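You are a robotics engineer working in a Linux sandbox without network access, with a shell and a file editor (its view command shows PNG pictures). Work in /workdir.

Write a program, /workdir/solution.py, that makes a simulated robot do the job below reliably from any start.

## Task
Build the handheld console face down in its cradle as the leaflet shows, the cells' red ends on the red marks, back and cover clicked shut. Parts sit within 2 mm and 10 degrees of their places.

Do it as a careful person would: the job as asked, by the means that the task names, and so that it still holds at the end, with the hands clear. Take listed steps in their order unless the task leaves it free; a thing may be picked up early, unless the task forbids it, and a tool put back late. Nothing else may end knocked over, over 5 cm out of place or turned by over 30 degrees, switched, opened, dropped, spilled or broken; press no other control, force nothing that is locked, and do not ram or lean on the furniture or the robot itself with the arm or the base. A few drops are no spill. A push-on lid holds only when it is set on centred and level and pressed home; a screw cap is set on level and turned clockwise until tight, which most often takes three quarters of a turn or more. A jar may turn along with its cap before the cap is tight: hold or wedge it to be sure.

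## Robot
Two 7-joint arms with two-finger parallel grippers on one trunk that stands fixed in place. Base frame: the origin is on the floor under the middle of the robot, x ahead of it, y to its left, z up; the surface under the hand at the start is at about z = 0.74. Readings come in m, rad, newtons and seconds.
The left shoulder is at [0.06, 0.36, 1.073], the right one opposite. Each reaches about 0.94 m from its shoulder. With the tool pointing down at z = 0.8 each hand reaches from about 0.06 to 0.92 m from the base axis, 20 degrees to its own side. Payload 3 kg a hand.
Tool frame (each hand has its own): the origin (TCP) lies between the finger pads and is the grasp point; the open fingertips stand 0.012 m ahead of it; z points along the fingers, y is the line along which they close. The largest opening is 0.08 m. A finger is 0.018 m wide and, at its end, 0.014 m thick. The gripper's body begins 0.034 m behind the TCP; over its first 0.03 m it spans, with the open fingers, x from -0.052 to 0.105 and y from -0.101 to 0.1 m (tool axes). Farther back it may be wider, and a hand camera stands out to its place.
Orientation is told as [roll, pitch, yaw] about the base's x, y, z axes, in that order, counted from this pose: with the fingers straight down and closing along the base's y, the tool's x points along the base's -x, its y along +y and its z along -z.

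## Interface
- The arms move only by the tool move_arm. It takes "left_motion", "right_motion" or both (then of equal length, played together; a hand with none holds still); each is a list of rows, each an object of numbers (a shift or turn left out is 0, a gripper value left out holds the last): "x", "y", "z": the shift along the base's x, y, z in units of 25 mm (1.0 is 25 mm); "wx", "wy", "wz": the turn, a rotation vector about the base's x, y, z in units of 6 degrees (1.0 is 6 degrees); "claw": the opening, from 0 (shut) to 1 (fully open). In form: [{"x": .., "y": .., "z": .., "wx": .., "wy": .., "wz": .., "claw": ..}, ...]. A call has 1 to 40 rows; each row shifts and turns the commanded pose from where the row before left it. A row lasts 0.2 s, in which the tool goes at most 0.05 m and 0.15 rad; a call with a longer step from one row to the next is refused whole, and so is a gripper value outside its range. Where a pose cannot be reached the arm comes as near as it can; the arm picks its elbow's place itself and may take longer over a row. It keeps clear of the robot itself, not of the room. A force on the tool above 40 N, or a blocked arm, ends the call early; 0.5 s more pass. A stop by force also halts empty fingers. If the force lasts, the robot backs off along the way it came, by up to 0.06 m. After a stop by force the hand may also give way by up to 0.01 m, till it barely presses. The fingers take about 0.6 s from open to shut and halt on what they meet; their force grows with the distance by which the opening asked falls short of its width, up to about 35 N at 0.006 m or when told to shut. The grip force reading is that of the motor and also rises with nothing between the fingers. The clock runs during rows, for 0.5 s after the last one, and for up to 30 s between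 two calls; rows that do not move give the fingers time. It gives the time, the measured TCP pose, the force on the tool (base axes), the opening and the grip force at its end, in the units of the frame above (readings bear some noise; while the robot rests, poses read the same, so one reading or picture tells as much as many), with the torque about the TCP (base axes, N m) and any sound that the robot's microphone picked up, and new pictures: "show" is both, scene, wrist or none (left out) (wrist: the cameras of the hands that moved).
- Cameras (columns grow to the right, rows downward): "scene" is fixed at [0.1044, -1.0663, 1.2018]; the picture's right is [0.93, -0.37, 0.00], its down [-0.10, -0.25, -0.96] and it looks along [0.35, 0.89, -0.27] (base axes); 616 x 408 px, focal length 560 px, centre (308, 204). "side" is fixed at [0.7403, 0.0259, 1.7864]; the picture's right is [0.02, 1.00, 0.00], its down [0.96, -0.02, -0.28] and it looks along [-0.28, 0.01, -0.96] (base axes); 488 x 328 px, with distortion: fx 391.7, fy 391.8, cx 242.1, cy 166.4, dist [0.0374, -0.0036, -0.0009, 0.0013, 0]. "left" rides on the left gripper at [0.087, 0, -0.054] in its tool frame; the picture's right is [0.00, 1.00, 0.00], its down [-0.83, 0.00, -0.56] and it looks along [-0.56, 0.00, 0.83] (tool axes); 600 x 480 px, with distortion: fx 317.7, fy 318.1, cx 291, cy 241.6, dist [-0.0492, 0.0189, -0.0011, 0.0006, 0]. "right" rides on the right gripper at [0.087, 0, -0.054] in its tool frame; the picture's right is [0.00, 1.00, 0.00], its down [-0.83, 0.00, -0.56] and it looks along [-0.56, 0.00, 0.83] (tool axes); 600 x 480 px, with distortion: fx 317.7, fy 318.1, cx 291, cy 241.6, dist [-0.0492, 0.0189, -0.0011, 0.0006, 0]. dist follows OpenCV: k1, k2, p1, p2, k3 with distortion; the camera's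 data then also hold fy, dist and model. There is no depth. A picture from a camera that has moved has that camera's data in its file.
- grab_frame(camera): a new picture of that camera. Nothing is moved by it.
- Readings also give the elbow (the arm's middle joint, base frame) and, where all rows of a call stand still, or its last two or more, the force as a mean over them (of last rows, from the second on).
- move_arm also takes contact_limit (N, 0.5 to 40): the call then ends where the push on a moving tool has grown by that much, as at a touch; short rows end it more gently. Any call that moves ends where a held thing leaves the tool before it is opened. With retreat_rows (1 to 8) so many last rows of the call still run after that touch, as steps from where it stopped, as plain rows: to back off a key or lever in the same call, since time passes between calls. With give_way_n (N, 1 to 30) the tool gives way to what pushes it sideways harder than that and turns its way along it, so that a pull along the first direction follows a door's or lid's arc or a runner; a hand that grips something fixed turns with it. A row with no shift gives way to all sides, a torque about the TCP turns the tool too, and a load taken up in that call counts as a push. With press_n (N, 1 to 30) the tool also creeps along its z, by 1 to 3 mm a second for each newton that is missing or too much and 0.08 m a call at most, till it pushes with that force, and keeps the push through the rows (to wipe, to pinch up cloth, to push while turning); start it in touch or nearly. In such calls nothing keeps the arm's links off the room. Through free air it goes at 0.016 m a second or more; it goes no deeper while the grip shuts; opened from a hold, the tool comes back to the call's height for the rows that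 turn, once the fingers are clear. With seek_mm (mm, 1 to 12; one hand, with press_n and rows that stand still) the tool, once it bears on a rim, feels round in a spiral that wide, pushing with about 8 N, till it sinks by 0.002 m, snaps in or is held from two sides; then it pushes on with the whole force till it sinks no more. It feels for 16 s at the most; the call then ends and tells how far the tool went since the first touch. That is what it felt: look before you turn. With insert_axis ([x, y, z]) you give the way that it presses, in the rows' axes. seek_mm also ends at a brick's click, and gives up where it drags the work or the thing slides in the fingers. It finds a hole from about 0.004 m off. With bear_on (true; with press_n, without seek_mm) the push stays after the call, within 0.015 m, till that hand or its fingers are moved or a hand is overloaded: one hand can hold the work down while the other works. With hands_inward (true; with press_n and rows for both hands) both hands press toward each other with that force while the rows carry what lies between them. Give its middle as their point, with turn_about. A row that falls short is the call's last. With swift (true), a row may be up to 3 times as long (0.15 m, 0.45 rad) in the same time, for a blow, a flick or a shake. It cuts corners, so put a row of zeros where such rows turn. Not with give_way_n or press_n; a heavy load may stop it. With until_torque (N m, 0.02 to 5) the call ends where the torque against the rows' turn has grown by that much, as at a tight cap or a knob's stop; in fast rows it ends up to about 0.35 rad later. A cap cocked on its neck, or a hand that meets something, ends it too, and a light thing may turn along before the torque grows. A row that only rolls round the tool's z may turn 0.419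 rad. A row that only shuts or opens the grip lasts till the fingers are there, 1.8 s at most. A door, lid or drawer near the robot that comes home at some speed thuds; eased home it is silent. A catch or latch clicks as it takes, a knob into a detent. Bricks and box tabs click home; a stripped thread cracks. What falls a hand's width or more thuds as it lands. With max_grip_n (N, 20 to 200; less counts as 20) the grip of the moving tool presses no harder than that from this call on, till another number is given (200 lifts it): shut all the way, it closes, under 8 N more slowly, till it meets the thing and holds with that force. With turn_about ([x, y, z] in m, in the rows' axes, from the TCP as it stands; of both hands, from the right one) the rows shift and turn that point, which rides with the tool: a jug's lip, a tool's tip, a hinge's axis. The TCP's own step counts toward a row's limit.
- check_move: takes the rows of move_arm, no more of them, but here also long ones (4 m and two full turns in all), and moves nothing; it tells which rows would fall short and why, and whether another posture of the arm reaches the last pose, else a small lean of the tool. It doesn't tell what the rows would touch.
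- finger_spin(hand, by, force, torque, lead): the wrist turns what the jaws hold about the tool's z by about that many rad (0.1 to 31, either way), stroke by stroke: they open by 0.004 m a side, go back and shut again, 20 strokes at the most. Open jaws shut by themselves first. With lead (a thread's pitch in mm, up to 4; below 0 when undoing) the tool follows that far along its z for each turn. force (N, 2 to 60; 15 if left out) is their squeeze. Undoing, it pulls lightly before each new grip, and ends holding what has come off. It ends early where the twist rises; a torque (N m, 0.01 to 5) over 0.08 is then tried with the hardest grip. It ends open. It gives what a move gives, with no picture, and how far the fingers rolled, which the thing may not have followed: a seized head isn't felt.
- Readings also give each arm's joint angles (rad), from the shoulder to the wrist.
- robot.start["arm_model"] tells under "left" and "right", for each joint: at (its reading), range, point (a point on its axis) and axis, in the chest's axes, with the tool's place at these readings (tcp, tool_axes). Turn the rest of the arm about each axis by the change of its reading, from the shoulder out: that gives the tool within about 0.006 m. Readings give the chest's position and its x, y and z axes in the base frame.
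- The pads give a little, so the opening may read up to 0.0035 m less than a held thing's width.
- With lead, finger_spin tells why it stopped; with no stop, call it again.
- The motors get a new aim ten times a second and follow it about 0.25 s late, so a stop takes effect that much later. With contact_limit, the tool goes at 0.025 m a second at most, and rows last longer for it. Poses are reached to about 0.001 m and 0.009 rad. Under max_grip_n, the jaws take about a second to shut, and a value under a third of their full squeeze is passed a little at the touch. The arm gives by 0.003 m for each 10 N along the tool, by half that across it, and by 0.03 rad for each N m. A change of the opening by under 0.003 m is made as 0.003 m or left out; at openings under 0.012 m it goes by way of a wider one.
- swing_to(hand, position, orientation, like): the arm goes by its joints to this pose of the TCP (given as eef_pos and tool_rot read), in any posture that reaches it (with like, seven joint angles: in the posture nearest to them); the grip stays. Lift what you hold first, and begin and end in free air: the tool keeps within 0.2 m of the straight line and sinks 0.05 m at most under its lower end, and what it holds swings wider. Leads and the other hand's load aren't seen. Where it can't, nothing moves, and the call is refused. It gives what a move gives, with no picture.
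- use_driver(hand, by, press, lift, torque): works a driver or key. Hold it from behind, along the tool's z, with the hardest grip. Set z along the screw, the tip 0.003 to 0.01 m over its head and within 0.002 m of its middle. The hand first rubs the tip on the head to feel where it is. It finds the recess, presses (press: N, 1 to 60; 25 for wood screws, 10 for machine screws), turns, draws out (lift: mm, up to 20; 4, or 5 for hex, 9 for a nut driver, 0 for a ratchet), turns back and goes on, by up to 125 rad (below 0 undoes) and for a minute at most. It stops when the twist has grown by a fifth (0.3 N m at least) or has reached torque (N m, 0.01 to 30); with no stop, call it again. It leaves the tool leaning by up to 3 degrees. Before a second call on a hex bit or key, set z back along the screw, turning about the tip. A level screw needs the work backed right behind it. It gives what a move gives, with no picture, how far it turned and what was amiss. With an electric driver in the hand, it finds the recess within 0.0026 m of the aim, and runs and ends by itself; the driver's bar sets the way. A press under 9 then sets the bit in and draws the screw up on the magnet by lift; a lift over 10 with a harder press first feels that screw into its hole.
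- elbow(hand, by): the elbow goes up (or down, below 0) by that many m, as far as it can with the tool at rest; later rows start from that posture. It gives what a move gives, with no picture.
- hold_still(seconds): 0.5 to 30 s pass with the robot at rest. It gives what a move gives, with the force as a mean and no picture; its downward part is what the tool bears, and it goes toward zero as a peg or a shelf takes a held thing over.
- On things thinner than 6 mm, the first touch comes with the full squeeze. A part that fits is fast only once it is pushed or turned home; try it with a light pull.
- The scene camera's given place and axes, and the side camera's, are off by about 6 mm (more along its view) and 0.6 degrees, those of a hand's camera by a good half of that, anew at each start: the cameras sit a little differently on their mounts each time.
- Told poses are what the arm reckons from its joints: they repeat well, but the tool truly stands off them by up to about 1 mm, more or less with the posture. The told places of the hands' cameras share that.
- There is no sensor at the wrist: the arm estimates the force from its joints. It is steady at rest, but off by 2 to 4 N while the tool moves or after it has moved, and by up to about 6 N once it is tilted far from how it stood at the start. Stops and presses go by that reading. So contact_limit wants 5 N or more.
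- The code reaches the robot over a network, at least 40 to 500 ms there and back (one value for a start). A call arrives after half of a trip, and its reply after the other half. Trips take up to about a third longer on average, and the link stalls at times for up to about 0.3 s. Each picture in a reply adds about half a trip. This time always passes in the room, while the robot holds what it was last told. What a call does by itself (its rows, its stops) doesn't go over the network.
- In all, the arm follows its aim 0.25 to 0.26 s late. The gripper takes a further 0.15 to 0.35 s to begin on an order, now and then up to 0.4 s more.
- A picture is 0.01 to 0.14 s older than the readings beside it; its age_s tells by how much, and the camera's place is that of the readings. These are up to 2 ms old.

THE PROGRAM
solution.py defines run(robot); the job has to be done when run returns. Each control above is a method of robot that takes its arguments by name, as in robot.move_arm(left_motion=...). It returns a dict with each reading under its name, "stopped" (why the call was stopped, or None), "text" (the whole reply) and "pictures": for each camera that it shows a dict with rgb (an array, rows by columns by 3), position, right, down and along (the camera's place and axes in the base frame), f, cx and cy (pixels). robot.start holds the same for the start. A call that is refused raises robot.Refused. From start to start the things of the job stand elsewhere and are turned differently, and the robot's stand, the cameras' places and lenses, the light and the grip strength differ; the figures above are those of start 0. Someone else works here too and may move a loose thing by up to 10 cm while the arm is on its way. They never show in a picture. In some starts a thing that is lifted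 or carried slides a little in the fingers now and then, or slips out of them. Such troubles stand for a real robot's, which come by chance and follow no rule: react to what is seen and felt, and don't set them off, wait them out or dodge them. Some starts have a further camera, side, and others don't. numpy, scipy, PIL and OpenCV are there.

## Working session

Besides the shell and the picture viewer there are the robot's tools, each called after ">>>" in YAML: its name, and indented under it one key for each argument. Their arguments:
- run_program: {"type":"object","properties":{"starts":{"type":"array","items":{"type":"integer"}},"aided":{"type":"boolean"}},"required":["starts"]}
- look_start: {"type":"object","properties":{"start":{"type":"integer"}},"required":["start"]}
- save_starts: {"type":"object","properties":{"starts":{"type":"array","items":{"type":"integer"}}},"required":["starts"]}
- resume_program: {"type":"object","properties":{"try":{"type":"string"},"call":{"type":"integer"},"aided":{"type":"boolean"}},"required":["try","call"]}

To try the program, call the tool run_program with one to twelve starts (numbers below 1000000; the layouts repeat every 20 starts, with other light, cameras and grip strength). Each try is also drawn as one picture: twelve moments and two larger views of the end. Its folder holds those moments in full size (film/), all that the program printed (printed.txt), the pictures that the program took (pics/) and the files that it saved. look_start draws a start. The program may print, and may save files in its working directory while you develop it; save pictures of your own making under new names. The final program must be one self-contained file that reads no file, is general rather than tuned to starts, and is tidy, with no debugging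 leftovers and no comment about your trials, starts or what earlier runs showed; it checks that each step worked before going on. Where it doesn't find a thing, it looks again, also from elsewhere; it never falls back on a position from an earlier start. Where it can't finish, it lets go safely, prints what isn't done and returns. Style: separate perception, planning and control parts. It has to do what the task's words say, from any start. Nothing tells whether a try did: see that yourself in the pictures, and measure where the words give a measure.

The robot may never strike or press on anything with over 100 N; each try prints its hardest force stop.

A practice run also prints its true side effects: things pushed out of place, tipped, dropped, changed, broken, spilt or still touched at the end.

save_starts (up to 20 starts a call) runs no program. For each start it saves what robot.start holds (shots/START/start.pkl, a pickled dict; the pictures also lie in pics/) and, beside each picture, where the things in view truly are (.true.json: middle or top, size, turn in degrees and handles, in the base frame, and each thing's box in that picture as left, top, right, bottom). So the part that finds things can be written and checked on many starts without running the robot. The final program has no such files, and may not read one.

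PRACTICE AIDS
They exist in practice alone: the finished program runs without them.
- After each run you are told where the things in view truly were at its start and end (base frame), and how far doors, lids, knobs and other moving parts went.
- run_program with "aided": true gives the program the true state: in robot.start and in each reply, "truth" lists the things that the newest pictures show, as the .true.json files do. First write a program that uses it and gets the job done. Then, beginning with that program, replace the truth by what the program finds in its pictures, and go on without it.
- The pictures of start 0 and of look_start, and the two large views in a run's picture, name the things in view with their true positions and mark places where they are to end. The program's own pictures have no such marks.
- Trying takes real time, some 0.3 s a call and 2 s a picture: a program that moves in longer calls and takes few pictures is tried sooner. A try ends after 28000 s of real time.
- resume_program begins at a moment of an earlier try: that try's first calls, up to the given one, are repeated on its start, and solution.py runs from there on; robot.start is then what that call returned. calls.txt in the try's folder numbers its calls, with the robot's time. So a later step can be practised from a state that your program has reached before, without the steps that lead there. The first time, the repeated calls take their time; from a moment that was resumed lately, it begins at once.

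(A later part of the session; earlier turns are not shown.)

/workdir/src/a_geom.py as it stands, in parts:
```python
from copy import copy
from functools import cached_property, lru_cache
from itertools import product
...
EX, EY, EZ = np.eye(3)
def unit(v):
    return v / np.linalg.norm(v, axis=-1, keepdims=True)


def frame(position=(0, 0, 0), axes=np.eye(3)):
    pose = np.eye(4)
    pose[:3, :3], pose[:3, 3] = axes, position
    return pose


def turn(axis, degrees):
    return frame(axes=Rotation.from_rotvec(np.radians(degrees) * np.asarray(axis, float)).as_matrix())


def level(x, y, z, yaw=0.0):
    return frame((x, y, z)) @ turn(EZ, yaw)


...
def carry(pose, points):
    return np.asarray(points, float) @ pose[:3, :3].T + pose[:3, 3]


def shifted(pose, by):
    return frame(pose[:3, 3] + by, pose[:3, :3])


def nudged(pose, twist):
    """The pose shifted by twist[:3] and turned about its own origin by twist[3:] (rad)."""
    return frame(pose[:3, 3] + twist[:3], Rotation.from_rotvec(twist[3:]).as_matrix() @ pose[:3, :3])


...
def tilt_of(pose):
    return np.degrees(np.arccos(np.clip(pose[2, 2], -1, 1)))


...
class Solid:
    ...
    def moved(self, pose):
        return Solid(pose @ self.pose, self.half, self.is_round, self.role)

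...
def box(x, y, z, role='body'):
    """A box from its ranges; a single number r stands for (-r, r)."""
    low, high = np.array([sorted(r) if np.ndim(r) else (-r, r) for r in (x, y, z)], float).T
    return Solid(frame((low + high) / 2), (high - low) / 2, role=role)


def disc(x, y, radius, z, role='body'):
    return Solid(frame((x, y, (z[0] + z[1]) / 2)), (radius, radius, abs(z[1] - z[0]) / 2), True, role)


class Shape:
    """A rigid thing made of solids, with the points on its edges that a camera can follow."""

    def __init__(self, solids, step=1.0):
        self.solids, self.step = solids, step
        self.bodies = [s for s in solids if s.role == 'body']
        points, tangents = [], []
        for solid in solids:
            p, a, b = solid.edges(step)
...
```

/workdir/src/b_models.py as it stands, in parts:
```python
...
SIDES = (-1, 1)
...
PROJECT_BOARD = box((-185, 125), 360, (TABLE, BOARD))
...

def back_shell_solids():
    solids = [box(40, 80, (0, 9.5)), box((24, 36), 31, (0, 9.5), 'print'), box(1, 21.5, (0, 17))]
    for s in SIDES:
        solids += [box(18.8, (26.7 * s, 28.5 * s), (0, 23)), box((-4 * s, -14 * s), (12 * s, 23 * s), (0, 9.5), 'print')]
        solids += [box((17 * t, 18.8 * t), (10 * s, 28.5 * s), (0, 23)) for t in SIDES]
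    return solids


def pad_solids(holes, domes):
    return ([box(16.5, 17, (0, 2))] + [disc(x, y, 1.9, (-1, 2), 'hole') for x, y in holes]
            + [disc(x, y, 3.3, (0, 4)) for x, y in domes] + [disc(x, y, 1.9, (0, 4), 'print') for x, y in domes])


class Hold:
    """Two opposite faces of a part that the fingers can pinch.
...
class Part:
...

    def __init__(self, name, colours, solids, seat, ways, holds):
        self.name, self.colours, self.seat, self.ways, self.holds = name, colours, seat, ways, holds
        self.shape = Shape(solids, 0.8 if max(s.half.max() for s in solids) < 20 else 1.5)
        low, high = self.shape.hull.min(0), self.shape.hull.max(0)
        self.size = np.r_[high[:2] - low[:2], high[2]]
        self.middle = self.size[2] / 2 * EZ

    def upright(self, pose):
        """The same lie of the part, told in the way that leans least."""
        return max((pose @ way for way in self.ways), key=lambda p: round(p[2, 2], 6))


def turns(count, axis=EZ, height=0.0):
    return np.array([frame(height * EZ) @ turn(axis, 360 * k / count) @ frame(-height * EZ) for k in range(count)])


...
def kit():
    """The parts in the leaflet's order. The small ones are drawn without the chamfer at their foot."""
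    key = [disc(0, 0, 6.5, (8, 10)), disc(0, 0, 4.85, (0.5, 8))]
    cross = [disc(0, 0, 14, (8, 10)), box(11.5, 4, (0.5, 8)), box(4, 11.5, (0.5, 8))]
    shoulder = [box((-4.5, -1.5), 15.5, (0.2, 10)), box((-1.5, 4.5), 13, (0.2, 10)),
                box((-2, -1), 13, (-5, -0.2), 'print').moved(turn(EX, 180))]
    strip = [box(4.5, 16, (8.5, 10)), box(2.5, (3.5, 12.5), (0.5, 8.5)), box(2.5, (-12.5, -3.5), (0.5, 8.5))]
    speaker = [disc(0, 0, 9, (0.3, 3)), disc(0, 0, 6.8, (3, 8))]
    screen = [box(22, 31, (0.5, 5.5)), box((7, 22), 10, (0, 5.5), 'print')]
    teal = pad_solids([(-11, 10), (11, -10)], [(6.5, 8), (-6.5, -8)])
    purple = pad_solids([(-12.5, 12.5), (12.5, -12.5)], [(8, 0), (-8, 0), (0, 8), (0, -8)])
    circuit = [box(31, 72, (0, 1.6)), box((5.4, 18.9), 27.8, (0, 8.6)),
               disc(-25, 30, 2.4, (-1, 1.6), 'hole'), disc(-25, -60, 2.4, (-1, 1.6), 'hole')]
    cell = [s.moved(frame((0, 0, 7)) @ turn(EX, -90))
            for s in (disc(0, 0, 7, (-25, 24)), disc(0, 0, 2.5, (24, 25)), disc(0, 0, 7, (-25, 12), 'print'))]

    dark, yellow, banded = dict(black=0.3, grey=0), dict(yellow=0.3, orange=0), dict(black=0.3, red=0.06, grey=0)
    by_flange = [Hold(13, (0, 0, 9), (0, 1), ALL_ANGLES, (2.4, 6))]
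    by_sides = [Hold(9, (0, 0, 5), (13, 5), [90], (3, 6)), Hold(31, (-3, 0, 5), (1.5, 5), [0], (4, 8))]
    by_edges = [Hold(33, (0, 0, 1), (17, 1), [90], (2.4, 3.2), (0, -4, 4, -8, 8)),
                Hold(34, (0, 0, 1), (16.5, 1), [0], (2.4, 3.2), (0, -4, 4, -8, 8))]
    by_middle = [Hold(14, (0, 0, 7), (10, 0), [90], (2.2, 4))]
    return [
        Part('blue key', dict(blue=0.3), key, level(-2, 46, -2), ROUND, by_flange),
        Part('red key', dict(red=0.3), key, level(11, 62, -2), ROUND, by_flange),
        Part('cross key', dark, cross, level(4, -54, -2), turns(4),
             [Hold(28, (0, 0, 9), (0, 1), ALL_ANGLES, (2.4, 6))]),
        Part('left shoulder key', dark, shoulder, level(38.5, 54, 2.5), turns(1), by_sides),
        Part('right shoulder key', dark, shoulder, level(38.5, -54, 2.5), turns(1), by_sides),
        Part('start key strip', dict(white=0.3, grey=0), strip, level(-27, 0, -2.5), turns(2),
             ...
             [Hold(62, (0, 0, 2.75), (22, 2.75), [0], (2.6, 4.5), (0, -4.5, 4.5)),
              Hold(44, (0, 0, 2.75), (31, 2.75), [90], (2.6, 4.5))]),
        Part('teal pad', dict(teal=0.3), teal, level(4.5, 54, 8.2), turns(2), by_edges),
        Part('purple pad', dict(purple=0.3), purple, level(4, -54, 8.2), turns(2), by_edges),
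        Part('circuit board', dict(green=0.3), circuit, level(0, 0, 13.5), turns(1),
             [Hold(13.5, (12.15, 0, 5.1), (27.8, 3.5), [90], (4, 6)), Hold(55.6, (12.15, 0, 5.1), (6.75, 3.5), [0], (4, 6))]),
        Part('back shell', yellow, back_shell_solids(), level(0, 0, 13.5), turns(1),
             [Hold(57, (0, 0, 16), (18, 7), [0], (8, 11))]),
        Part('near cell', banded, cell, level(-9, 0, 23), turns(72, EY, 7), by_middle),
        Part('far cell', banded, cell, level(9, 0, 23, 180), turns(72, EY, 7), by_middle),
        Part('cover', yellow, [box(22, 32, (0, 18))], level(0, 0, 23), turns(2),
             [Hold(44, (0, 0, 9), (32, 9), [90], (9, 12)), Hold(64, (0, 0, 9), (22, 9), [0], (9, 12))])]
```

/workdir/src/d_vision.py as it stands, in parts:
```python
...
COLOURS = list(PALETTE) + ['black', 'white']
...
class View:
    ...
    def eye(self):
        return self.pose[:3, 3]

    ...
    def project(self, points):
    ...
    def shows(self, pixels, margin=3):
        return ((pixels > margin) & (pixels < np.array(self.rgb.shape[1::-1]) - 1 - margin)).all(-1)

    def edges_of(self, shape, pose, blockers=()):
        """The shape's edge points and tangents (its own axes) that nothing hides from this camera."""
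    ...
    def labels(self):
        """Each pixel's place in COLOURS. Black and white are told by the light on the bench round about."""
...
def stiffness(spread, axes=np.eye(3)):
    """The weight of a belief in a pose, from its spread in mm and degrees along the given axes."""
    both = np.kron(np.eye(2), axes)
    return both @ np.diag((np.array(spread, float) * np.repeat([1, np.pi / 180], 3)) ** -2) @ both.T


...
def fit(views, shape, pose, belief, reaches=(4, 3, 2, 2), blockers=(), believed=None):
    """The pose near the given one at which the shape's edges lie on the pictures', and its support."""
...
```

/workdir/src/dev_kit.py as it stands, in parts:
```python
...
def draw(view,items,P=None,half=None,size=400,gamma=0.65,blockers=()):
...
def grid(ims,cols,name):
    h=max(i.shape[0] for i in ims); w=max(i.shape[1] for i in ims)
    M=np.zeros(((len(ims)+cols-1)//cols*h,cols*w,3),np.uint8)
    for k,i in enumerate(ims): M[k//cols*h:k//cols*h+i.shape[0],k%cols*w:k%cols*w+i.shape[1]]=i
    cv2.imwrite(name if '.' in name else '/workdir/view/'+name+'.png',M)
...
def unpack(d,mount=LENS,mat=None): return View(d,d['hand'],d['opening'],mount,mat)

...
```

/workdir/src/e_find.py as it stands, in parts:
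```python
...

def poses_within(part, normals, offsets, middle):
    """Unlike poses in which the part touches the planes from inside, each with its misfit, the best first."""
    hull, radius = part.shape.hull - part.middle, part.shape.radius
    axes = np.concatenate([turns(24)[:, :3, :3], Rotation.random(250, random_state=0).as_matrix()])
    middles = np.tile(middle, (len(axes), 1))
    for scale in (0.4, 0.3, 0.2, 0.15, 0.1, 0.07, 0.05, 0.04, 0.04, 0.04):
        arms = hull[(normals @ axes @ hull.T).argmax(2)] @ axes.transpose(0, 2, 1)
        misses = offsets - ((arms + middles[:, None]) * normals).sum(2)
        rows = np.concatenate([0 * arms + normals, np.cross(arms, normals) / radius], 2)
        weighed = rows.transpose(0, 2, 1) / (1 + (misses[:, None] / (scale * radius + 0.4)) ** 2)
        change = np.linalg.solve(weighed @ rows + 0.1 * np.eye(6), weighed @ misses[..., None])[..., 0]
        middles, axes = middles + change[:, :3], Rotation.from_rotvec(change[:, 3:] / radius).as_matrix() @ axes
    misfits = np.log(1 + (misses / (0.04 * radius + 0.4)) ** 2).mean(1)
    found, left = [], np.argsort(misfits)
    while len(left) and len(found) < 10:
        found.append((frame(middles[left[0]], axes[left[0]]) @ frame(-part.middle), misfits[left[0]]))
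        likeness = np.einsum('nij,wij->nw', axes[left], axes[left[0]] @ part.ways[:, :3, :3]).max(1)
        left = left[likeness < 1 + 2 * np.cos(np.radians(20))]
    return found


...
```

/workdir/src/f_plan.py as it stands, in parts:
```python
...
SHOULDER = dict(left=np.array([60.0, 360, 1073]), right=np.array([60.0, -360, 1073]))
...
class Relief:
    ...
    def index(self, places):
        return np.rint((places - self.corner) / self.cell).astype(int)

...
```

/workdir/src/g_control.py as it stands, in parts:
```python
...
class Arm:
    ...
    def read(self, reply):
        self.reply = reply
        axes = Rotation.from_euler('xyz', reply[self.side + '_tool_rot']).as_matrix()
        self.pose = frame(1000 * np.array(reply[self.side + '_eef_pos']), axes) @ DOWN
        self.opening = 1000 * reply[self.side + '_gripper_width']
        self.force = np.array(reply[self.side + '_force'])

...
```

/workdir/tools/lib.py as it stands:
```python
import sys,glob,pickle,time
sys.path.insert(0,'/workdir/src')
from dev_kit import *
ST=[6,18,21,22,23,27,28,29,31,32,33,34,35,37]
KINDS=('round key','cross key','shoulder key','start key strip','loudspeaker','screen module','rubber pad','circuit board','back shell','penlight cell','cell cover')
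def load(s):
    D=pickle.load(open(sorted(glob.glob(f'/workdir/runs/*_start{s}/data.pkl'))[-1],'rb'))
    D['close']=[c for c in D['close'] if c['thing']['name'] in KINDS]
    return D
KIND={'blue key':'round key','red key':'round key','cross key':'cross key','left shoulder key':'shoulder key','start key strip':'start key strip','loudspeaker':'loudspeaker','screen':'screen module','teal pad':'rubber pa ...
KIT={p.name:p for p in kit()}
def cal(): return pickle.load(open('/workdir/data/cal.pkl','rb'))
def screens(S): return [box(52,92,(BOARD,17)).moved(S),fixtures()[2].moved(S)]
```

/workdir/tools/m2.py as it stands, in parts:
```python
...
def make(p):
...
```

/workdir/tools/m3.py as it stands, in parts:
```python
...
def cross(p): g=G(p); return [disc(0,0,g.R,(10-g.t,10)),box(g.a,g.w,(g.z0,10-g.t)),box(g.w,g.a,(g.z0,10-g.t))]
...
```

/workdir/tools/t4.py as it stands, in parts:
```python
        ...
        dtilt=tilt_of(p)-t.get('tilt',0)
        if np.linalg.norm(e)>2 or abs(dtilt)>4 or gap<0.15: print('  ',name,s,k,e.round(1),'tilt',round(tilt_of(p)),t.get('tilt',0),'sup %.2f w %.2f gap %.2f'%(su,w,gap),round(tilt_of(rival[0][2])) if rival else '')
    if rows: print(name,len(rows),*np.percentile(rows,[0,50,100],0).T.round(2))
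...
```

View /workdir/view/a.png

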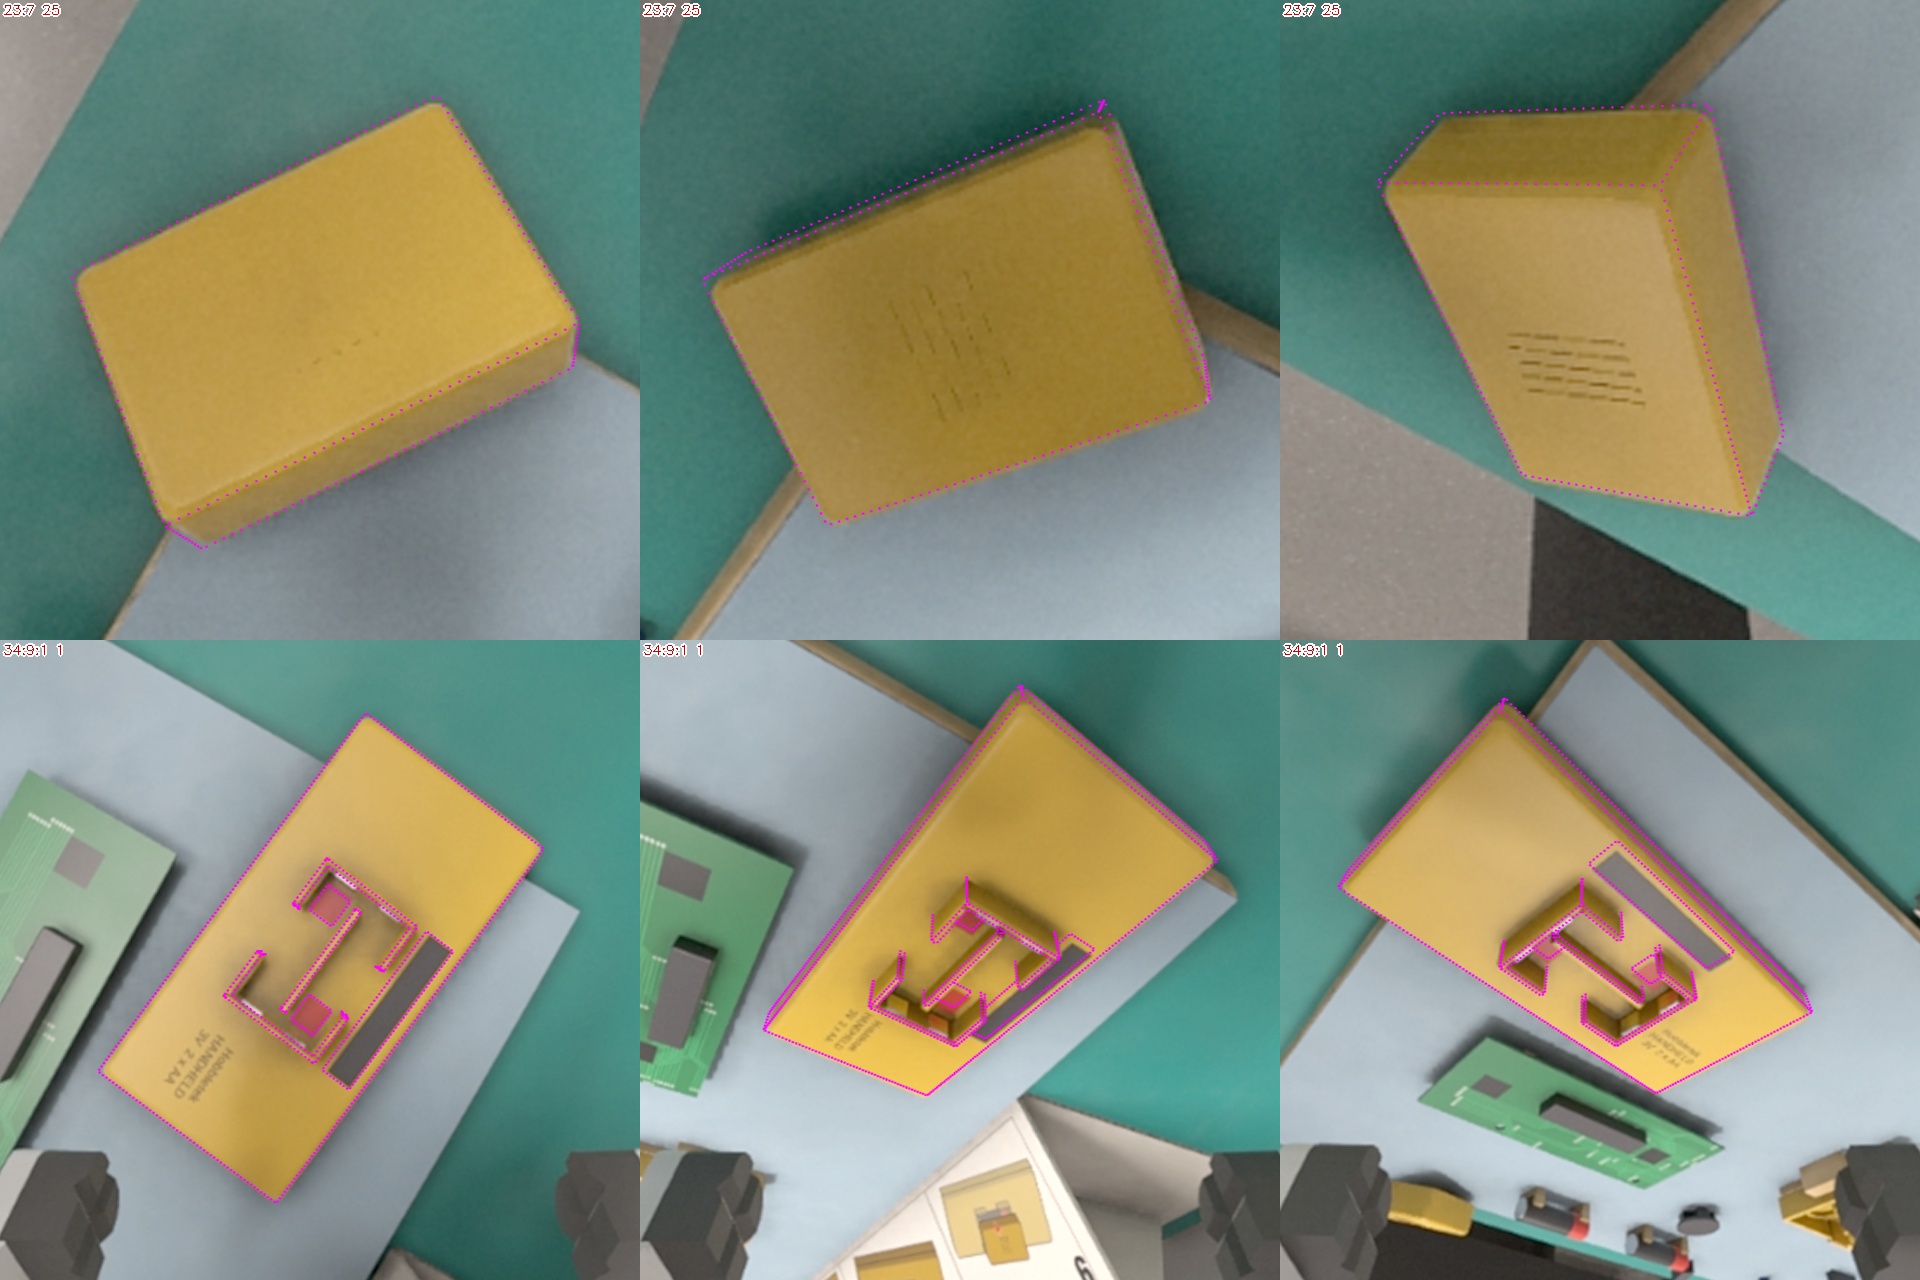

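```bash
cd /workdir && python - <<'E'
t=open('src/a_geom.py').read()
t=t.replace('''class Shape:''','''def rounded_block(x, y, height, radius):
    """The solids of a block whose upper and upright edges are rounded."""
    x, y, z = x - radius, y - radius, height - radius
    solids = [box(x + radius, y, (0, z)), box(x, y + radius, (0, z)), box(x, y, (0, height))]
    for s in (-1, 1):
        solids += [disc(s * x, -z, radius, (-y, y)).moved(turn(EX, -90)), disc(-z, s * y, radius, (-x, x)).moved(turn(EY, 90)),
                   disc(s * x, y, radius, (0, z)), disc(s * x, -y, radius, (0, z))]
    return solids


class Shape:''')
open('src/a_geom.py','w').write(t)
E
cd tools && cat > tune.py <<'E'
from lib import *
C=cal()
def cases(name,n=6,ok=lambda r:True):
    out=[]
    for r in pickle.load(open('/workdir/data/loc.pkl','rb')):
        if r[2]!=name or not r[3] or not ok(r): continue
        F=[f for f in r[3] if abs(tilt_of(f[2])-r[4].get('tilt',0))<8]
        if not F: continue
        c=load(r[0])['close'][r[1]]; S,m,mat=C[r[0],c['views'][0]['side']]
        out.append([F[0][1],[unpack(d,m,mat) for d in c['views']],F[0][2],1000*np.array(r[4]['centre'])+r[7],S])
    return sorted(out,key=lambda o:-o[0])[:n]
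def tune(make,P,K,steps=(1,.5,.25,.12),step=1.0,mid=None):
    def score(P,keep=False):
        sh=Shape(make(**P),step); tot=[]
        for c in K:
            p,su=fit(c[1],sh,c[2],stiffness((2,2,2,6,6,6)),(3,2,2,2) if keep else (2,2),[PROJECT_BOARD.moved(c[4])]); tot.append(su)
            if keep: c[2]=p
        return np.mean(tot)
    score(P,True); best=score(P); print('start',round(best,3))
    for st in steps:
        for k in P:
            for sg in(1,-1):
                n=0
                while n<5:
                    Q=dict(P); Q[k]=P[k]+sg*st; v=score(Q)
                    if v<=best+0.0005: break
                    P,best=Q,v; n+=1
                if n: break
        score(P,True); best=score(P)
    print(round(best,3),{k:round(v,2) for k,v in P.items()})
    if mid is not None: print('  centre err',np.mean([carry(c[2],mid)-c[3] for c in K],0))
E
cat > u1.py <<'E'
from tune import *
tune(lambda x,y,h,r:rounded_block(x,y,h,r),dict(x=22,y=32,h=17,r=2.5),cases('cover'),step=1.5,mid=(0,0,9))
tune(lambda x,y,z0,a,b,c:[box(x,y,(z0,5.5)),box((a,b),c,(0,5.5),'print')],dict(x=22,y=31,z0=.5,a=5.5,b=21.9,c=11),cases('screen'),step=1.5,mid=(0,0,2.75))
tune(lambda r,a,b,c,n:[s.moved(frame((0,0,7))@turn(EX,-90)) for s in(disc(0,0,r,(a,b)),disc(0,0,n,(b,25)),disc(0,0,r,(-25,c),'print'))],dict(r=7,a=-25,b=24,c=12,n=2.5),cases('near cell'),mid=(0,0,7))
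E
cat > u2.py <<'E'
from tune import *
def back(h,r,a,b,c,H,X,Y,w,g,d,dl,m0,m1,m2,m3):
    so=rounded_block(40,80,h,r)+[box((a,b),c,(0,h),'print'),box(1,dl,(0,d))]
    for s in SIDES:
        so+=[box(X,((Y-w)*s,Y*s),(0,H)),box((-m0*s,-m1*s),(m2*s,m3*s),(0,h),'print')]+[box(((X-w)*t,X*t),(g*s,Y*s),(0,H)) for t in SIDES]
    return so
tune(back,dict(h=9.5,r=2.5,a=25.5,b=35,c=29,H=23,X=18.8,Y=28.5,w=1.8,g=10,d=17,dl=21.5,m0=4,m1=14,m2=12,m3=23),cases('back shell',4),steps=(1,.5,.25),step=1.5,mid=(0,0,11.5))
E
export OMP_NUM_THREADS=1; (python u1.py > /tmp/u1.txt 2>&1 & python u2.py > /tmp/u2.txt 2>&1; wait); cat /tmp/u1.txt /tmp/u2.txt
```

```text
start 0.482
0.618 {'x': 21.87, 'y': 32.13, 'h': 18.62, 'r': 2.5}
  centre err [-0.03 -0.15 -0.88]
start 0.598
0.643 {'x': 22.25, 'y': 31.25, 'z0': 0.38, 'a': 5.13, 'b': 23.15, 'c': 11}
  centre err [-0.07 -0.05  0.39]
start 0.485
0.604 {'r': 6.63, 'a': -24.87, 'b': 23.75, 'c': 10.88, 'n': 2.5}
  centre err [ 0.17 -0.31  0.26]
start 0.394
0.608 {'h': 12.5, 'r': 3.25, 'a': 25.25, 'b': 34.75, 'c': 29.75, 'H': 22, 'X': 18.8, 'Y': 29.25, 'w': 1.8, 'g': 10, 'd': 19, 'dl': 19.5, 'm0': 4, 'm1': 14, 'm2': 12, 'm3': 24}
  centre err [-0.05 -0.03 -0.31]
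```

```bash
cd /workdir && python - <<'E'
t=open('src/b_models.py').read()
old=t[t.index('def back_shell_solids'):t.index('def pad_solids')]
new='''def back_shell_solids():
    solids = rounded_block(40, 80, 12.5, 3.2) + [box((25.2, 34.8), 29.8, (0, 12.5), 'print'), box(1, 19.5, (0, 19))]
    for s in SIDES:
        solids += [box(18.8, (27.4 * s, 29.2 * s), (0, 22.5)), box((-4 * s, -14 * s), (12 * s, 24 * s), (0, 12.5), 'print')]
        solids += [box((17 * t, 18.8 * t), (10 * s, 29.2 * s), (0, 22.5)) for t in SIDES]
    return solids


'''
t=t.replace(old,new)
t=t.replace("[box(22, 32, (0, 18))], level(0, 0, 23)","rounded_block(22, 32, 18, 2.5), level(0, 0, 26)")
t=t.replace("screen = [box(22, 31, (0.5, 5.5)), box((7, 22), 10, (0, 5.5), 'print')]","screen = [box(22.1, 31.1, (0.4, 5.5)), box((5.1, 22.1), 11, (0, 5.5), 'print')]")
t=t.replace("(disc(0, 0, 7, (-25, 24)), disc(0, 0, 2.5, (24, 25)), disc(0, 0, 7, (-25, 12), 'print'))","(disc(0, 0, 6.8, (-25, 23.8)), disc(0, 0, 2.5, (23.8, 25)), disc(0, 0, 6.8, (-25, 11), 'print'))")
t=t.replace("level(-9, 0, 23)","level(-9, 0, 26)").replace("level(9, 0, 23, 180)","level(9, 0, 26, 180)")
open('src/b_models.py','w').write(t)
E
cd tools && cat > u3.py <<'E'
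from tune import *
K=cases('back shell',3); part=KIT['back shell']; ims=[]
for c in K[:2]:
    p,su=fit(c[1],part.shape,shifted(c[2],-1.5*EZ),stiffness((2,2,2,6,6,6)),(4,3,3,2,2,2)); print(su,p[:3,3]-c[4][:3,3],tilt_of(p))
    ims+=[draw(v,[(part.shape,p)] if i!=1 or 1 else [],carry(p,(0,0,14)),48,640) for i,v in enumerate(c[1])]
grid(ims,3,'a')
E
OMP_NUM_THREADS=1 python u3.py
```

```text
0.5832535891759331 [ 59.86 230.03  -6.7 ] 0.25938739018115115
0.628654033979684 [ 76.04 328.01  -6.91] 0.28102979919885346
```

View /workdir/view/a.png

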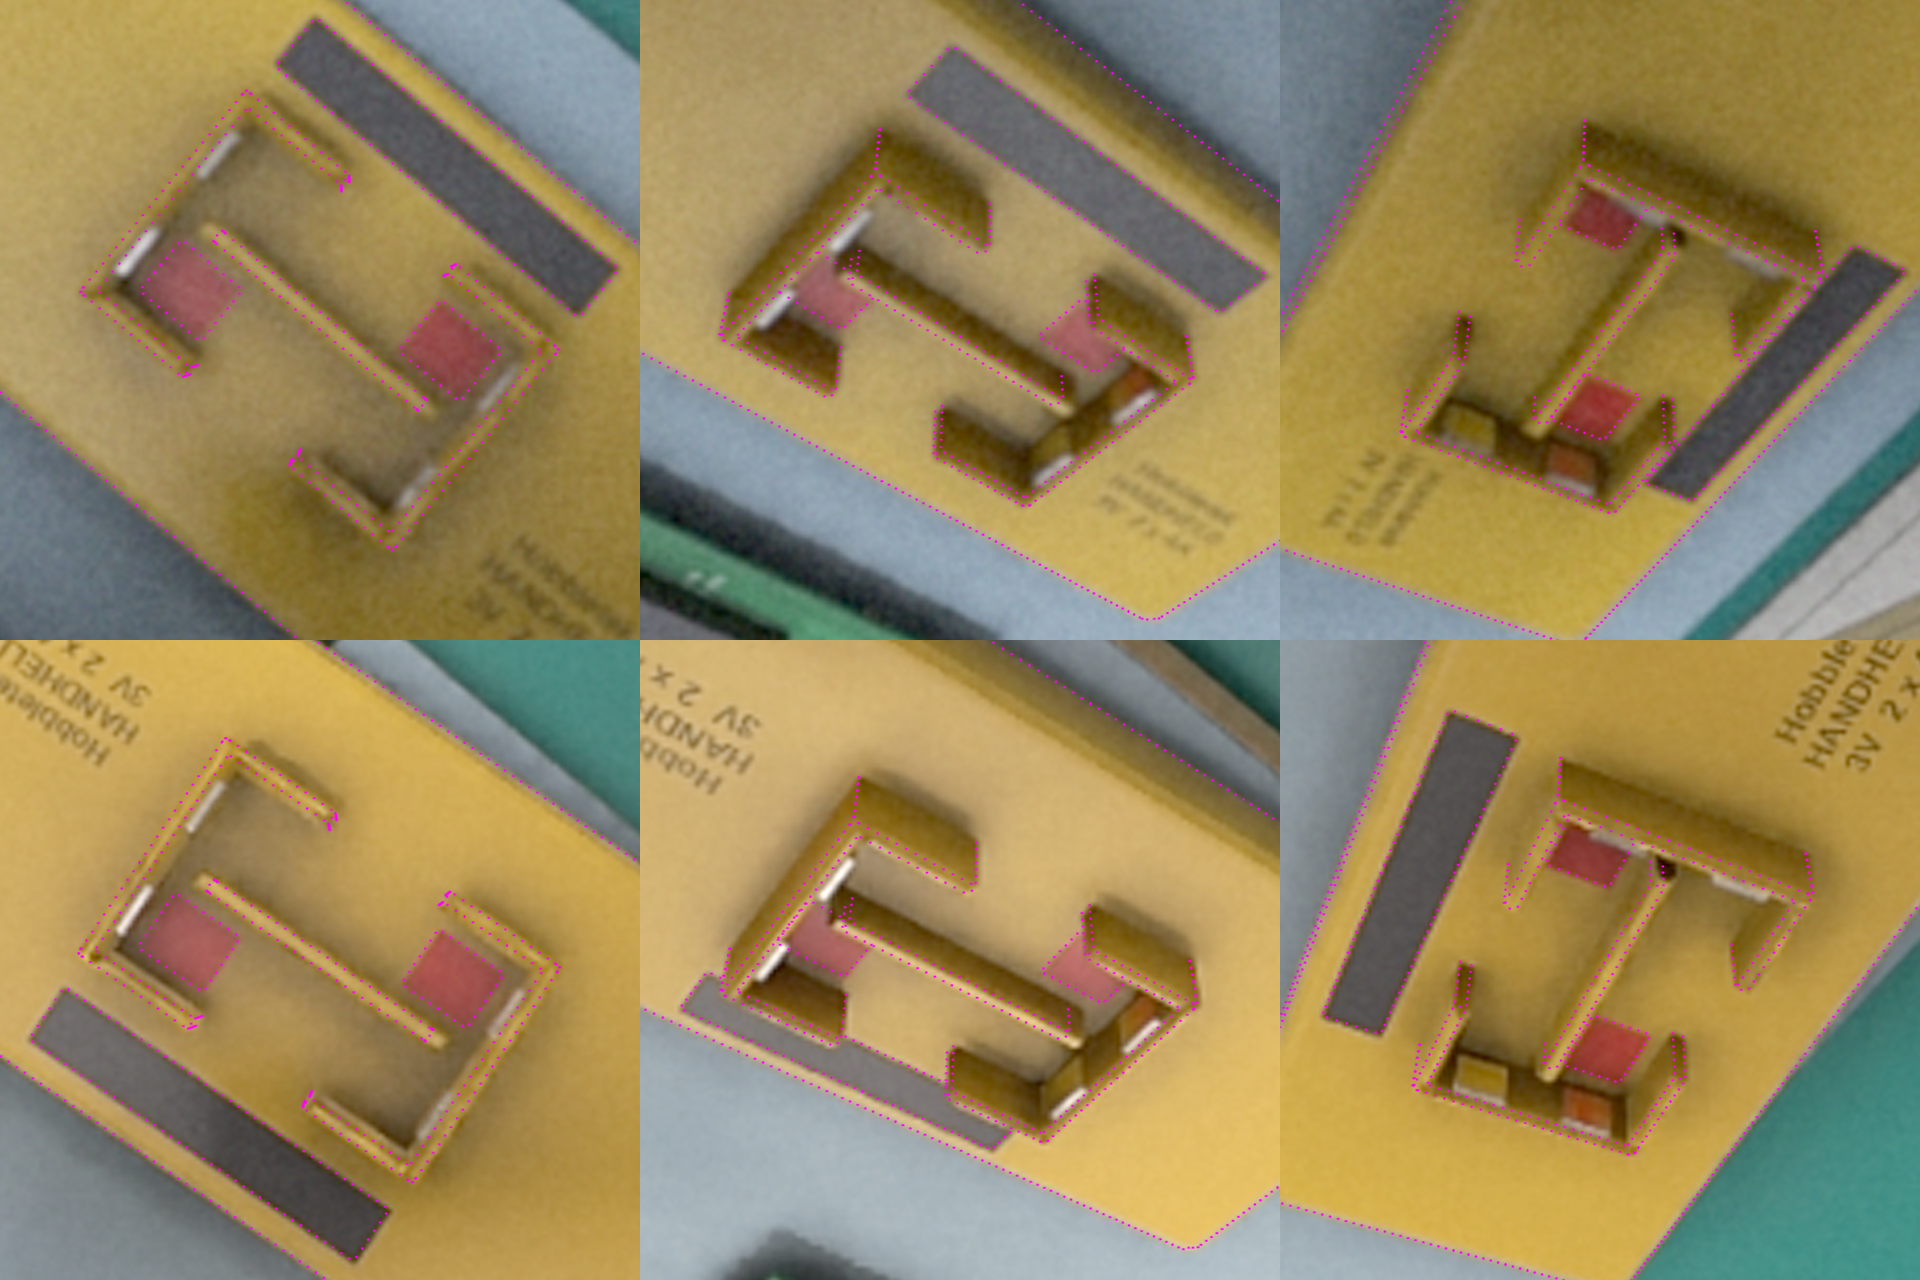

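```bash
cd /workdir && python - <<'E'
t=open('src/b_models.py').read()
old=t[t.index('def back_shell_solids'):t.index('def pad_solids')]
new='''def back_shell_solids():
    solids = rounded_block(40, 80, 12, 3.2) + [box((25.2, 34.8), 29.8, (0, 12), 'print'), box(1, 22, (0, 18.5))]
    for s in SIDES:
        solids += [box(18.8, (27.2 * s, 29 * s), (0, 22)), box((-4 * s, -14 * s), (12 * s, 24 * s), (0, 12), 'print')]
        solids += [box((17 * t, 18.8 * t), (10 * s, 29 * s), (0, 22)) for t in SIDES]
    return solids


'''
t=t.replace(old,new).replace(", 0, 26",", 0, 25.5")
t=t.replace("by_middle = [Hold(14, (0, 0, 7), (10, 0), [90], (2.2, 4))]","by_ends = [Hold(50, (0, 0, 7), (0, 0), [0], (1.6, 3))]").replace("by_middle","by_ends")
open('src/b_models.py','w').write(t)
t=open('src/e_find.py').read()
t=t[:t.index('def poses_within')]+'''def misfit_of(misses, part):
    return np.log(1 + (misses / (0.04 * part.shape.radius + 0.4)) ** 2).mean(-1)


def poses_within(part, normals, offsets, middle):
    """Unlike poses in which the part touches the planes from inside, the best first."""
    hull, radius = part.shape.hull - part.middle, part.shape.radius
    axes = np.concatenate([turns(24)[:, :3, :3], Rotation.random(250, random_state=0).as_matrix()])
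    middles = np.tile(middle, (len(axes), 1))
    for scale in (0.4, 0.3, 0.2, 0.15, 0.1, 0.07, 0.05, 0.04, 0.04, 0.04):
        arms = hull[(normals @ axes @ hull.T).argmax(2)] @ axes.transpose(0, 2, 1)
        misses = offsets - ((arms + middles[:, None]) * normals).sum(2)
        rows = np.concatenate([0 * arms + normals, np.cross(arms, normals) / radius], 2)
        weighed = rows.transpose(0, 2, 1) / (1 + (misses[:, None] / (scale * radius + 0.4)) ** 2)
        change = np.linalg.solve(weighed @ rows + 0.1 * np.eye(6), weighed @ misses[..., None])[..., 0]
        middles, axes = middles + change[:, :3], Rotation.from_rotvec(change[:, 3:] / radius).as_matrix() @ axes
    misfits = misfit_of(misses, part)
    found, left = [], np.argsort(misfits)[:np.sum(misfits < misfits.min() + 0.8)]
    while len(left) and len(found) < 16:
        found.append(frame(middles[left[0]], axes[left[0]]) @ frame(-part.middle))
        likeness = np.einsum('nij,wij->nw', axes[left], axes[left[0]] @ part.ways[:, :3, :3]).max(1)
        left = left[likeness < 1 + 2 * np.cos(np.radians(20))]
    return found


def evidence(views, shape, pose, blockers):
    """The length of the shape's edges that the pictures bear out, less a share of all of it, per mm of its radius."""
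    total = 0.0
    for view in views:
        points, tangents = view.edges_of(shape, pose, blockers)
        if len(points):
            points, tangents = carry(pose, points), tangents @ pose[:3, :3].T
            lengths = np.linalg.norm(np.cross(tangents, unit(points - view.eye)), axis=1) * shape.step
            total += lengths @ (view.support(points[None], tangents[None])[0] - 0.25)
    return total / shape.radius / len(views)


def flattened(part, pose):
    """The pose turned so that the part lies flat on the side that is most nearly down, and by what angle."""
    axis = max(np.r_[pose[:3, :3].T, -pose[:3, :3].T], key=lambda a: a[2])
    turned = nudged(pose @ frame(part.middle), np.r_[0, 0, 0, np.cross(axis, EZ) / np.sinc(np.arccos(min(1, axis[2])) / np.pi)])
    return turned @ frame(-part.middle), np.degrees(np.arccos(min(1, axis[2])))


Sighting = namedtuple('Sighting', 'worth support pose')


def locate(views, outlines, part, middle, blockers):
    """The sightings of the part that fit its outlines and edges in the views, the best first."""
    normals, offsets = (np.concatenate(x) for x in zip(*map(tangent_planes, views, outlines)))
    random = np.random.default_rng(0)

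    def tried(pose, lean):
        pose, support = fit(views, part.shape, pose, stiffness((2, 2, 2, lean, lean, 6)), (5, 4, 3, 2, 2, 2), blockers)
        pose = part.upright(pose)
        misfit = misfit_of(offsets - (carry(pose, part.shape.hull) @ normals.T).max(0), part)
        likely = 0.4 * (lean < 1) + part.steadiness * (tilt_of(pose) < 45)
        return Sighting(evidence(views, part.shape, pose, blockers) - misfit + likely, support, pose)

    def tries(pose):
        flat, angle = flattened(part, part.upright(pose))
        return [tried(pose, 6)] + ([tried(flat, 0.001)] if angle < 15 else [])

    def ranked(sightings):
        return sorted(sightings, key=lambda sighting: -sighting.worth)

    found = ranked(sum(map(tries, poses_within(part, normals, offsets, middle)), []))
    for count in range(40):
        if count >= 6 and found[0].support > 0.48:
            break
        jolt = random.normal(0, [1.2] * 3 + [1.8 / part.shape.radius] * 3)
        chosen = found[random.integers(min(len(found), 1 + count % 4 * 2))].pose
        found = ranked(found + tries(nudged(chosen @ frame(part.middle), jolt) @ frame(-part.middle)))
    return found
'''
open('src/e_find.py','w').write(t)
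t=open('src/a_geom.py').read()
open('src/a_geom.py','w').write(t.replace("from copy import copy\n","from collections import namedtuple\nfrom copy import copy\n"))
t=open('src/b_models.py').read()
t=t.replace("        self.middle = self.size[2] / 2 * EZ\n","        self.middle = self.size[2] / 2 * EZ\n        self.steadiness = 1.0 if self.size[:2].min() > 30 else 0.1\n")
open('src/b_models.py','w').write(t)
E
cd tools; sed -i 's/or gap<0.15:/or (gap<0.3 and name!="cross key") or su<0.42:/' t4.py; OMP_NUM_THREADS=1 python t4.py
```

```text
blue key 14 [-0.5   0.05  0.36] [-0.49 -0.08  0.15] [-0.51  0.05  0.49] [0.47 0.53 0.57] [1.72 2.67 3.04] [0.72 0.93 2.3 ]
   red key 29 5 [ 0.1 -0.2  0.2] tilt 5 0 sup 0.55 w 2.39 gap 1.90 18
red key 14 [-0.22  0.06  0.48] [-0.18 -0.02  0.35] [-0.43  0.06  0.6 ] [0.54 0.57 0.67] [2.39 2.97 3.51] [0.74 0.87 1.06]
   cross key 28 5 [ 0.4 -0.5  0.2] tilt 51 51 sup 0.35 w -4.02 gap 0.33 53
cross key 13 [-0.13  0.12  0.8 ] [-0.62 -0.02  0.47] [-0.35 -0.06  0.34] [0.35 0.54 0.61] [-4.02  2.53  3.23] [1.19 1.47 2.35]
   left shoulder key 18 9 [-0.3 -0.1 -0. ] tilt 88 90 sup 0.55 w 2.40 gap 0.20 93
   left shoulder key 22 1 [ 0.5  0.4 -0.3] tilt 0 0 sup 0.40 w 1.41 gap 0.88 180
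   left shoulder key 22 8 [-0.1  0.1 -0. ] tilt 0 0 sup 0.37 w 1.54 gap 0.97 180
   left shoulder key 27 4 [-0.1 -0.3  0.1] tilt 0 0 sup 0.32 w 0.87 gap 0.81 90
   left shoulder key 29 7 [-0.1 -0.2  0. ] tilt 0 0 sup 0.42 w 1.54 gap 0.82 180
   left shoulder key 35 0 [-0.5  0.1 -0.1] tilt 95 90 sup 0.53 w 1.86 gap 0.12 90
   left shoulder key 35 5 [ 0.2 -0.1  0.1] tilt 0 0 sup 0.42 w 1.44 gap 0.88 180
left shoulder key 26 [-0.52 -0.04  0.48] [-1.02  0.03  0.41] [-0.81 -0.02  1.04] [0.32 0.47 0.58] [0.87 1.91 2.65] [0.91 2.28 3.45]
   start key strip 27 0 [-1.   0.1 -0.8] tilt 90 74 sup 0.38 w -0.85 gap 1.46 13
start key strip 14 [-1.04  0.03  0.74] [-0.26 -0.06  0.36] [-0.84 -0.27  0.54] [0.38 0.56 0.62] [-0.85  2.9   3.66] [0.88 1.13 3.37]
loudspeaker 13 [-0.5   0.06  0.82] [-0.24  0.06  0.49] [-0.19  0.25  0.66] [0.51 0.56 0.63] [1.74 4.24 4.96] [0.63 0.74 1.11]
screen 14 [-0.29  0.02  0.27] [-0.46 -0.01  0.35] [0.01 0.28 0.72] [0.57 0.63 0.72] [3.7  4.05 4.85] [0.59 0.75 0.85]
teal pad 11 [-0.26  0.06  0.48] [-0.24 -0.03  0.66] [-0.36  0.05  0.17] [0.48 0.52 0.6 ] [3.   3.97 4.7 ] [0.86 1.05 4.55]
purple pad 3 [-0.16 -0.01  0.33] [-0.32  0.04  0.48] [-0.32 -0.27 -0.03] [0.51 0.52 0.53] [4.82 5.   5.08] [1.04 1.28 1.39]
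circuit board 3 [-0.25  0.06  0.39] [-0.04  0.    0.04] [-0.1   0.14  0.17] [0.59 0.59 0.64] [3.98 4.05 4.68] [1.03 1.05 1.24]
back shell 14 [-0.24 -0.02  0.32] [-0.81 -0.03  0.41] [-0.54 -0.37 -0.01] [0.45 0.58 0.61] [4.   5.6  6.07] [ 2.5   2.95 10.76]
   near cell 6 11 [ 0.  -0.   0.2] tilt 0 6 sup 0.55 w 1.93 gap 0.81 0
   near cell 18 13 [ 0.1 -0.2 -0.4] tilt 0 6 sup 0.59 w 2.13 gap 0.67 0
   near cell 18 14 [ 0.3 -0.3  0. ] tilt 0 6 sup 0.66 w 2.62 gap 0.69 0
   near cell 22 13 [ 0.1 -0.6  0.1] tilt 0 6 sup 0.51 w 1.73 gap 0.61 0
   near cell 22 14 [ 0.3 -0.   0.2] tilt 0 11 sup 0.67 w 2.70 gap 0.88 0
   near cell 27 11 [ 0.3 -0.3 -0.1] tilt 0 6 sup 0.62 w 2.41 gap 0.57 0
   near cell 32 9 [-0.2 -0.1  0.2] tilt 0 6 sup 0.56 w 1.83 gap 1.52 0
   near cell 34 11 [ 0.2 -0.1 -0.1] tilt 0 6 sup 0.59 w 2.17 gap 0.55 0
   near cell 35 9 [-0.1 -0.4  0.1] tilt 0 6 sup 0.51 w 1.63 gap 0.64 0
   near cell 37 13 [-0.1 -0.6 -0.2] tilt 0 6 sup 0.58 w 2.02 gap 0.64 0
   near cell 37 14 [ 0.1 -0.5  0.2] tilt 0 6 sup 0.58 w 1.54 gap 0.63 0
near cell 11 [-0.2   0.08  0.31] [-0.64 -0.27 -0.  ] [-0.44  0.08  0.23] [0.51 0.58 0.67] [1.54 2.02 2.7 ] [0.47 0.6  0.72]
cover 14 [-0.5   0.04  0.73] [-0.42 -0.05  0.62] [-0.69 -0.27  0.21] [0.52 0.59 0.68] [1.76 3.07 3.93] [0.61 1.06 1.77]
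[(28, 11, 'penlight cell', None)]
```

```bash
cd /workdir && python - <<'E'
t=open('src/e_find.py').read()
t=t.replace('''        jolt = random.normal(0, [1.2] * 3 + [1.8 / part.shape.radius] * 3)
        chosen = found[random.integers(min(len(found), 1 + count % 4 * 2))].pose
        found = ranked(found + tries(nudged(chosen @ frame(part.middle), jolt) @ frame(-part.middle)))
''','''        jolt = random.normal(0, np.r_[1.2, 1.2, 1.2, 3.5 / np.sqrt(part.size @ part.size - part.size ** 2)])
        chosen = found[random.integers(min(len(found), 1 + count % 4 * 2))].pose
        found = ranked(found + tries(chosen @ nudged(frame(part.middle), jolt) @ frame(-part.middle)))
''')
t=t.replace("likely = 0.4 * (lean < 1) + part.steadiness * (tilt_of(pose) < 45)","likely = 0.5 * (lean < 1) + part.steadiness * (tilt_of(pose) < 45) + 2 * marks_shown(views, part, pose)")
t=t.replace('''def flattened(''','''def marks_shown(views, part, pose):
    """The share of the part's coloured marks that show where this pose would have them."""
    shown = []
    for view, (colour, place) in product(views, part.marks):
        pixel = view.project(carry(pose, place))
        if view.shows(pixel):
            shown.append(view.labels[round(pixel[1]), round(pixel[0])] == COLOURS.index(colour))
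    return np.mean(shown) if shown else 0.0


def flattened(''')
open('src/e_find.py','w').write(t)
t=open('src/b_models.py').read()
t=t.replace("seat, ways, holds):\n        self.name, self.colours, self.seat, self.ways, self.holds = name, colours, seat, ways, holds","seat, ways, holds, marks=()):\n        self.name, self.colours, self.seat, self.ways, self.holds, self.marks = name, colours, seat, ways, holds, marks")
t=t.replace("turns(72, EY, 7), by_ends)","turns(72, EY, 7), by_ends, red_end)").replace("    by_flange = [Hold(13","    red_end = [('red', (0, 17, 7))]\n    by_flange = [Hold(13")
open('src/b_models.py','w').write(t)
E
cd tools; OMP_NUM_THREADS=1 python t4.py strip,cell,round | grep -v "near cell [0-9]* [0-9]* \["; cat starts.py | head -12; python - <<'E'
from lib import *
import json
for s in range(20):
    T={}
    for f in glob.glob(f'/workdir/shots/{s}/pics/*.true.json'):
        j=json.load(open(f)); j=j if isinstance(j,list) else j.get('things',j)
        for t in j:
            if 'centre' in t and t['name'] in KINDS+('front shell',): T[t['name'],tuple(t['centre'])]=1000*np.array(t['centre'])
    S=[v for k,v in T.items() if k[0]=='front shell'][0]
    d=lambda P:[int(np.hypot(*(P-SHOULDER[a])[:2])) for a in('left','right')]
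    far=[(k[0][:6],*d(v)) for k,v in T.items() if min(d(v))>740 or all(max(x,y)>760 for x,y in zip(d(v),d(S)))]
    print(s,S[:2].astype(int),d(S),far)
E
```

```text
blue key 14 [-0.5   0.02  0.35] [-0.49 -0.07  0.15] [-0.52  0.05  0.48] [0.47 0.53 0.57] [1.72 2.78 3.14] [0.71 0.79 1.74]
   red key 29 5 [ 0.1 -0.2  0.2] tilt 5 0 sup 0.55 w 2.39 gap 2.19 24
red key 14 [-0.22  0.06  0.33] [-0.28 -0.05  0.35] [-0.4   0.03  0.7 ] [0.53 0.56 0.62] [2.39 3.07 3.47] [0.73 0.77 0.89]
start key strip 14 [-0.69  0.02  0.74] [-0.93 -0.14  0.36] [-0.7  -0.24  0.54] [0.43 0.56 0.62] [-1.07  3.    3.76] [0.91 0.99 2.54]
near cell 11 [-0.15  0.1   0.35] [-0.67 -0.24  0.07] [-0.45  0.03  0.75] [0.49 0.58 0.66] [3.54 4.02 4.79] [0.48 0.51 0.57]
cover 14 [-0.5   0.05  0.76] [-0.4  -0.05  0.51] [-0.69 -0.26  0.28] [0.53 0.59 0.68] [1.77 3.13 3.94] [0.6  0.97 1.24]
[(28, 11, 'penlight cell', None)]
import json,glob,pickle,sys
import numpy as np
for s in range(20):
    th={}
    cams=[]
    for f in glob.glob(f'shots/{s}/pics/*.true.json'):
        cams.append(f.split('_')[-1].split('.')[0])
        for t in json.load(open(f))['things']:
            th[(t['name'],tuple(t.get('centre',t.get('top',[]))))]=t
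    d=pickle.load(open(f'shots/{s}/start.pkl','rb'))
    cb=[t for t in th.values() if t['name']=='circuit board'][0]
    o=np.array(cb['centre'][:2])+[0.045,-0.23]
0 [637  91] [636, 732] []Traceback (most recent call last):
  File "<stdin>", line 9, in <module>
IndexError: list index out of range
```

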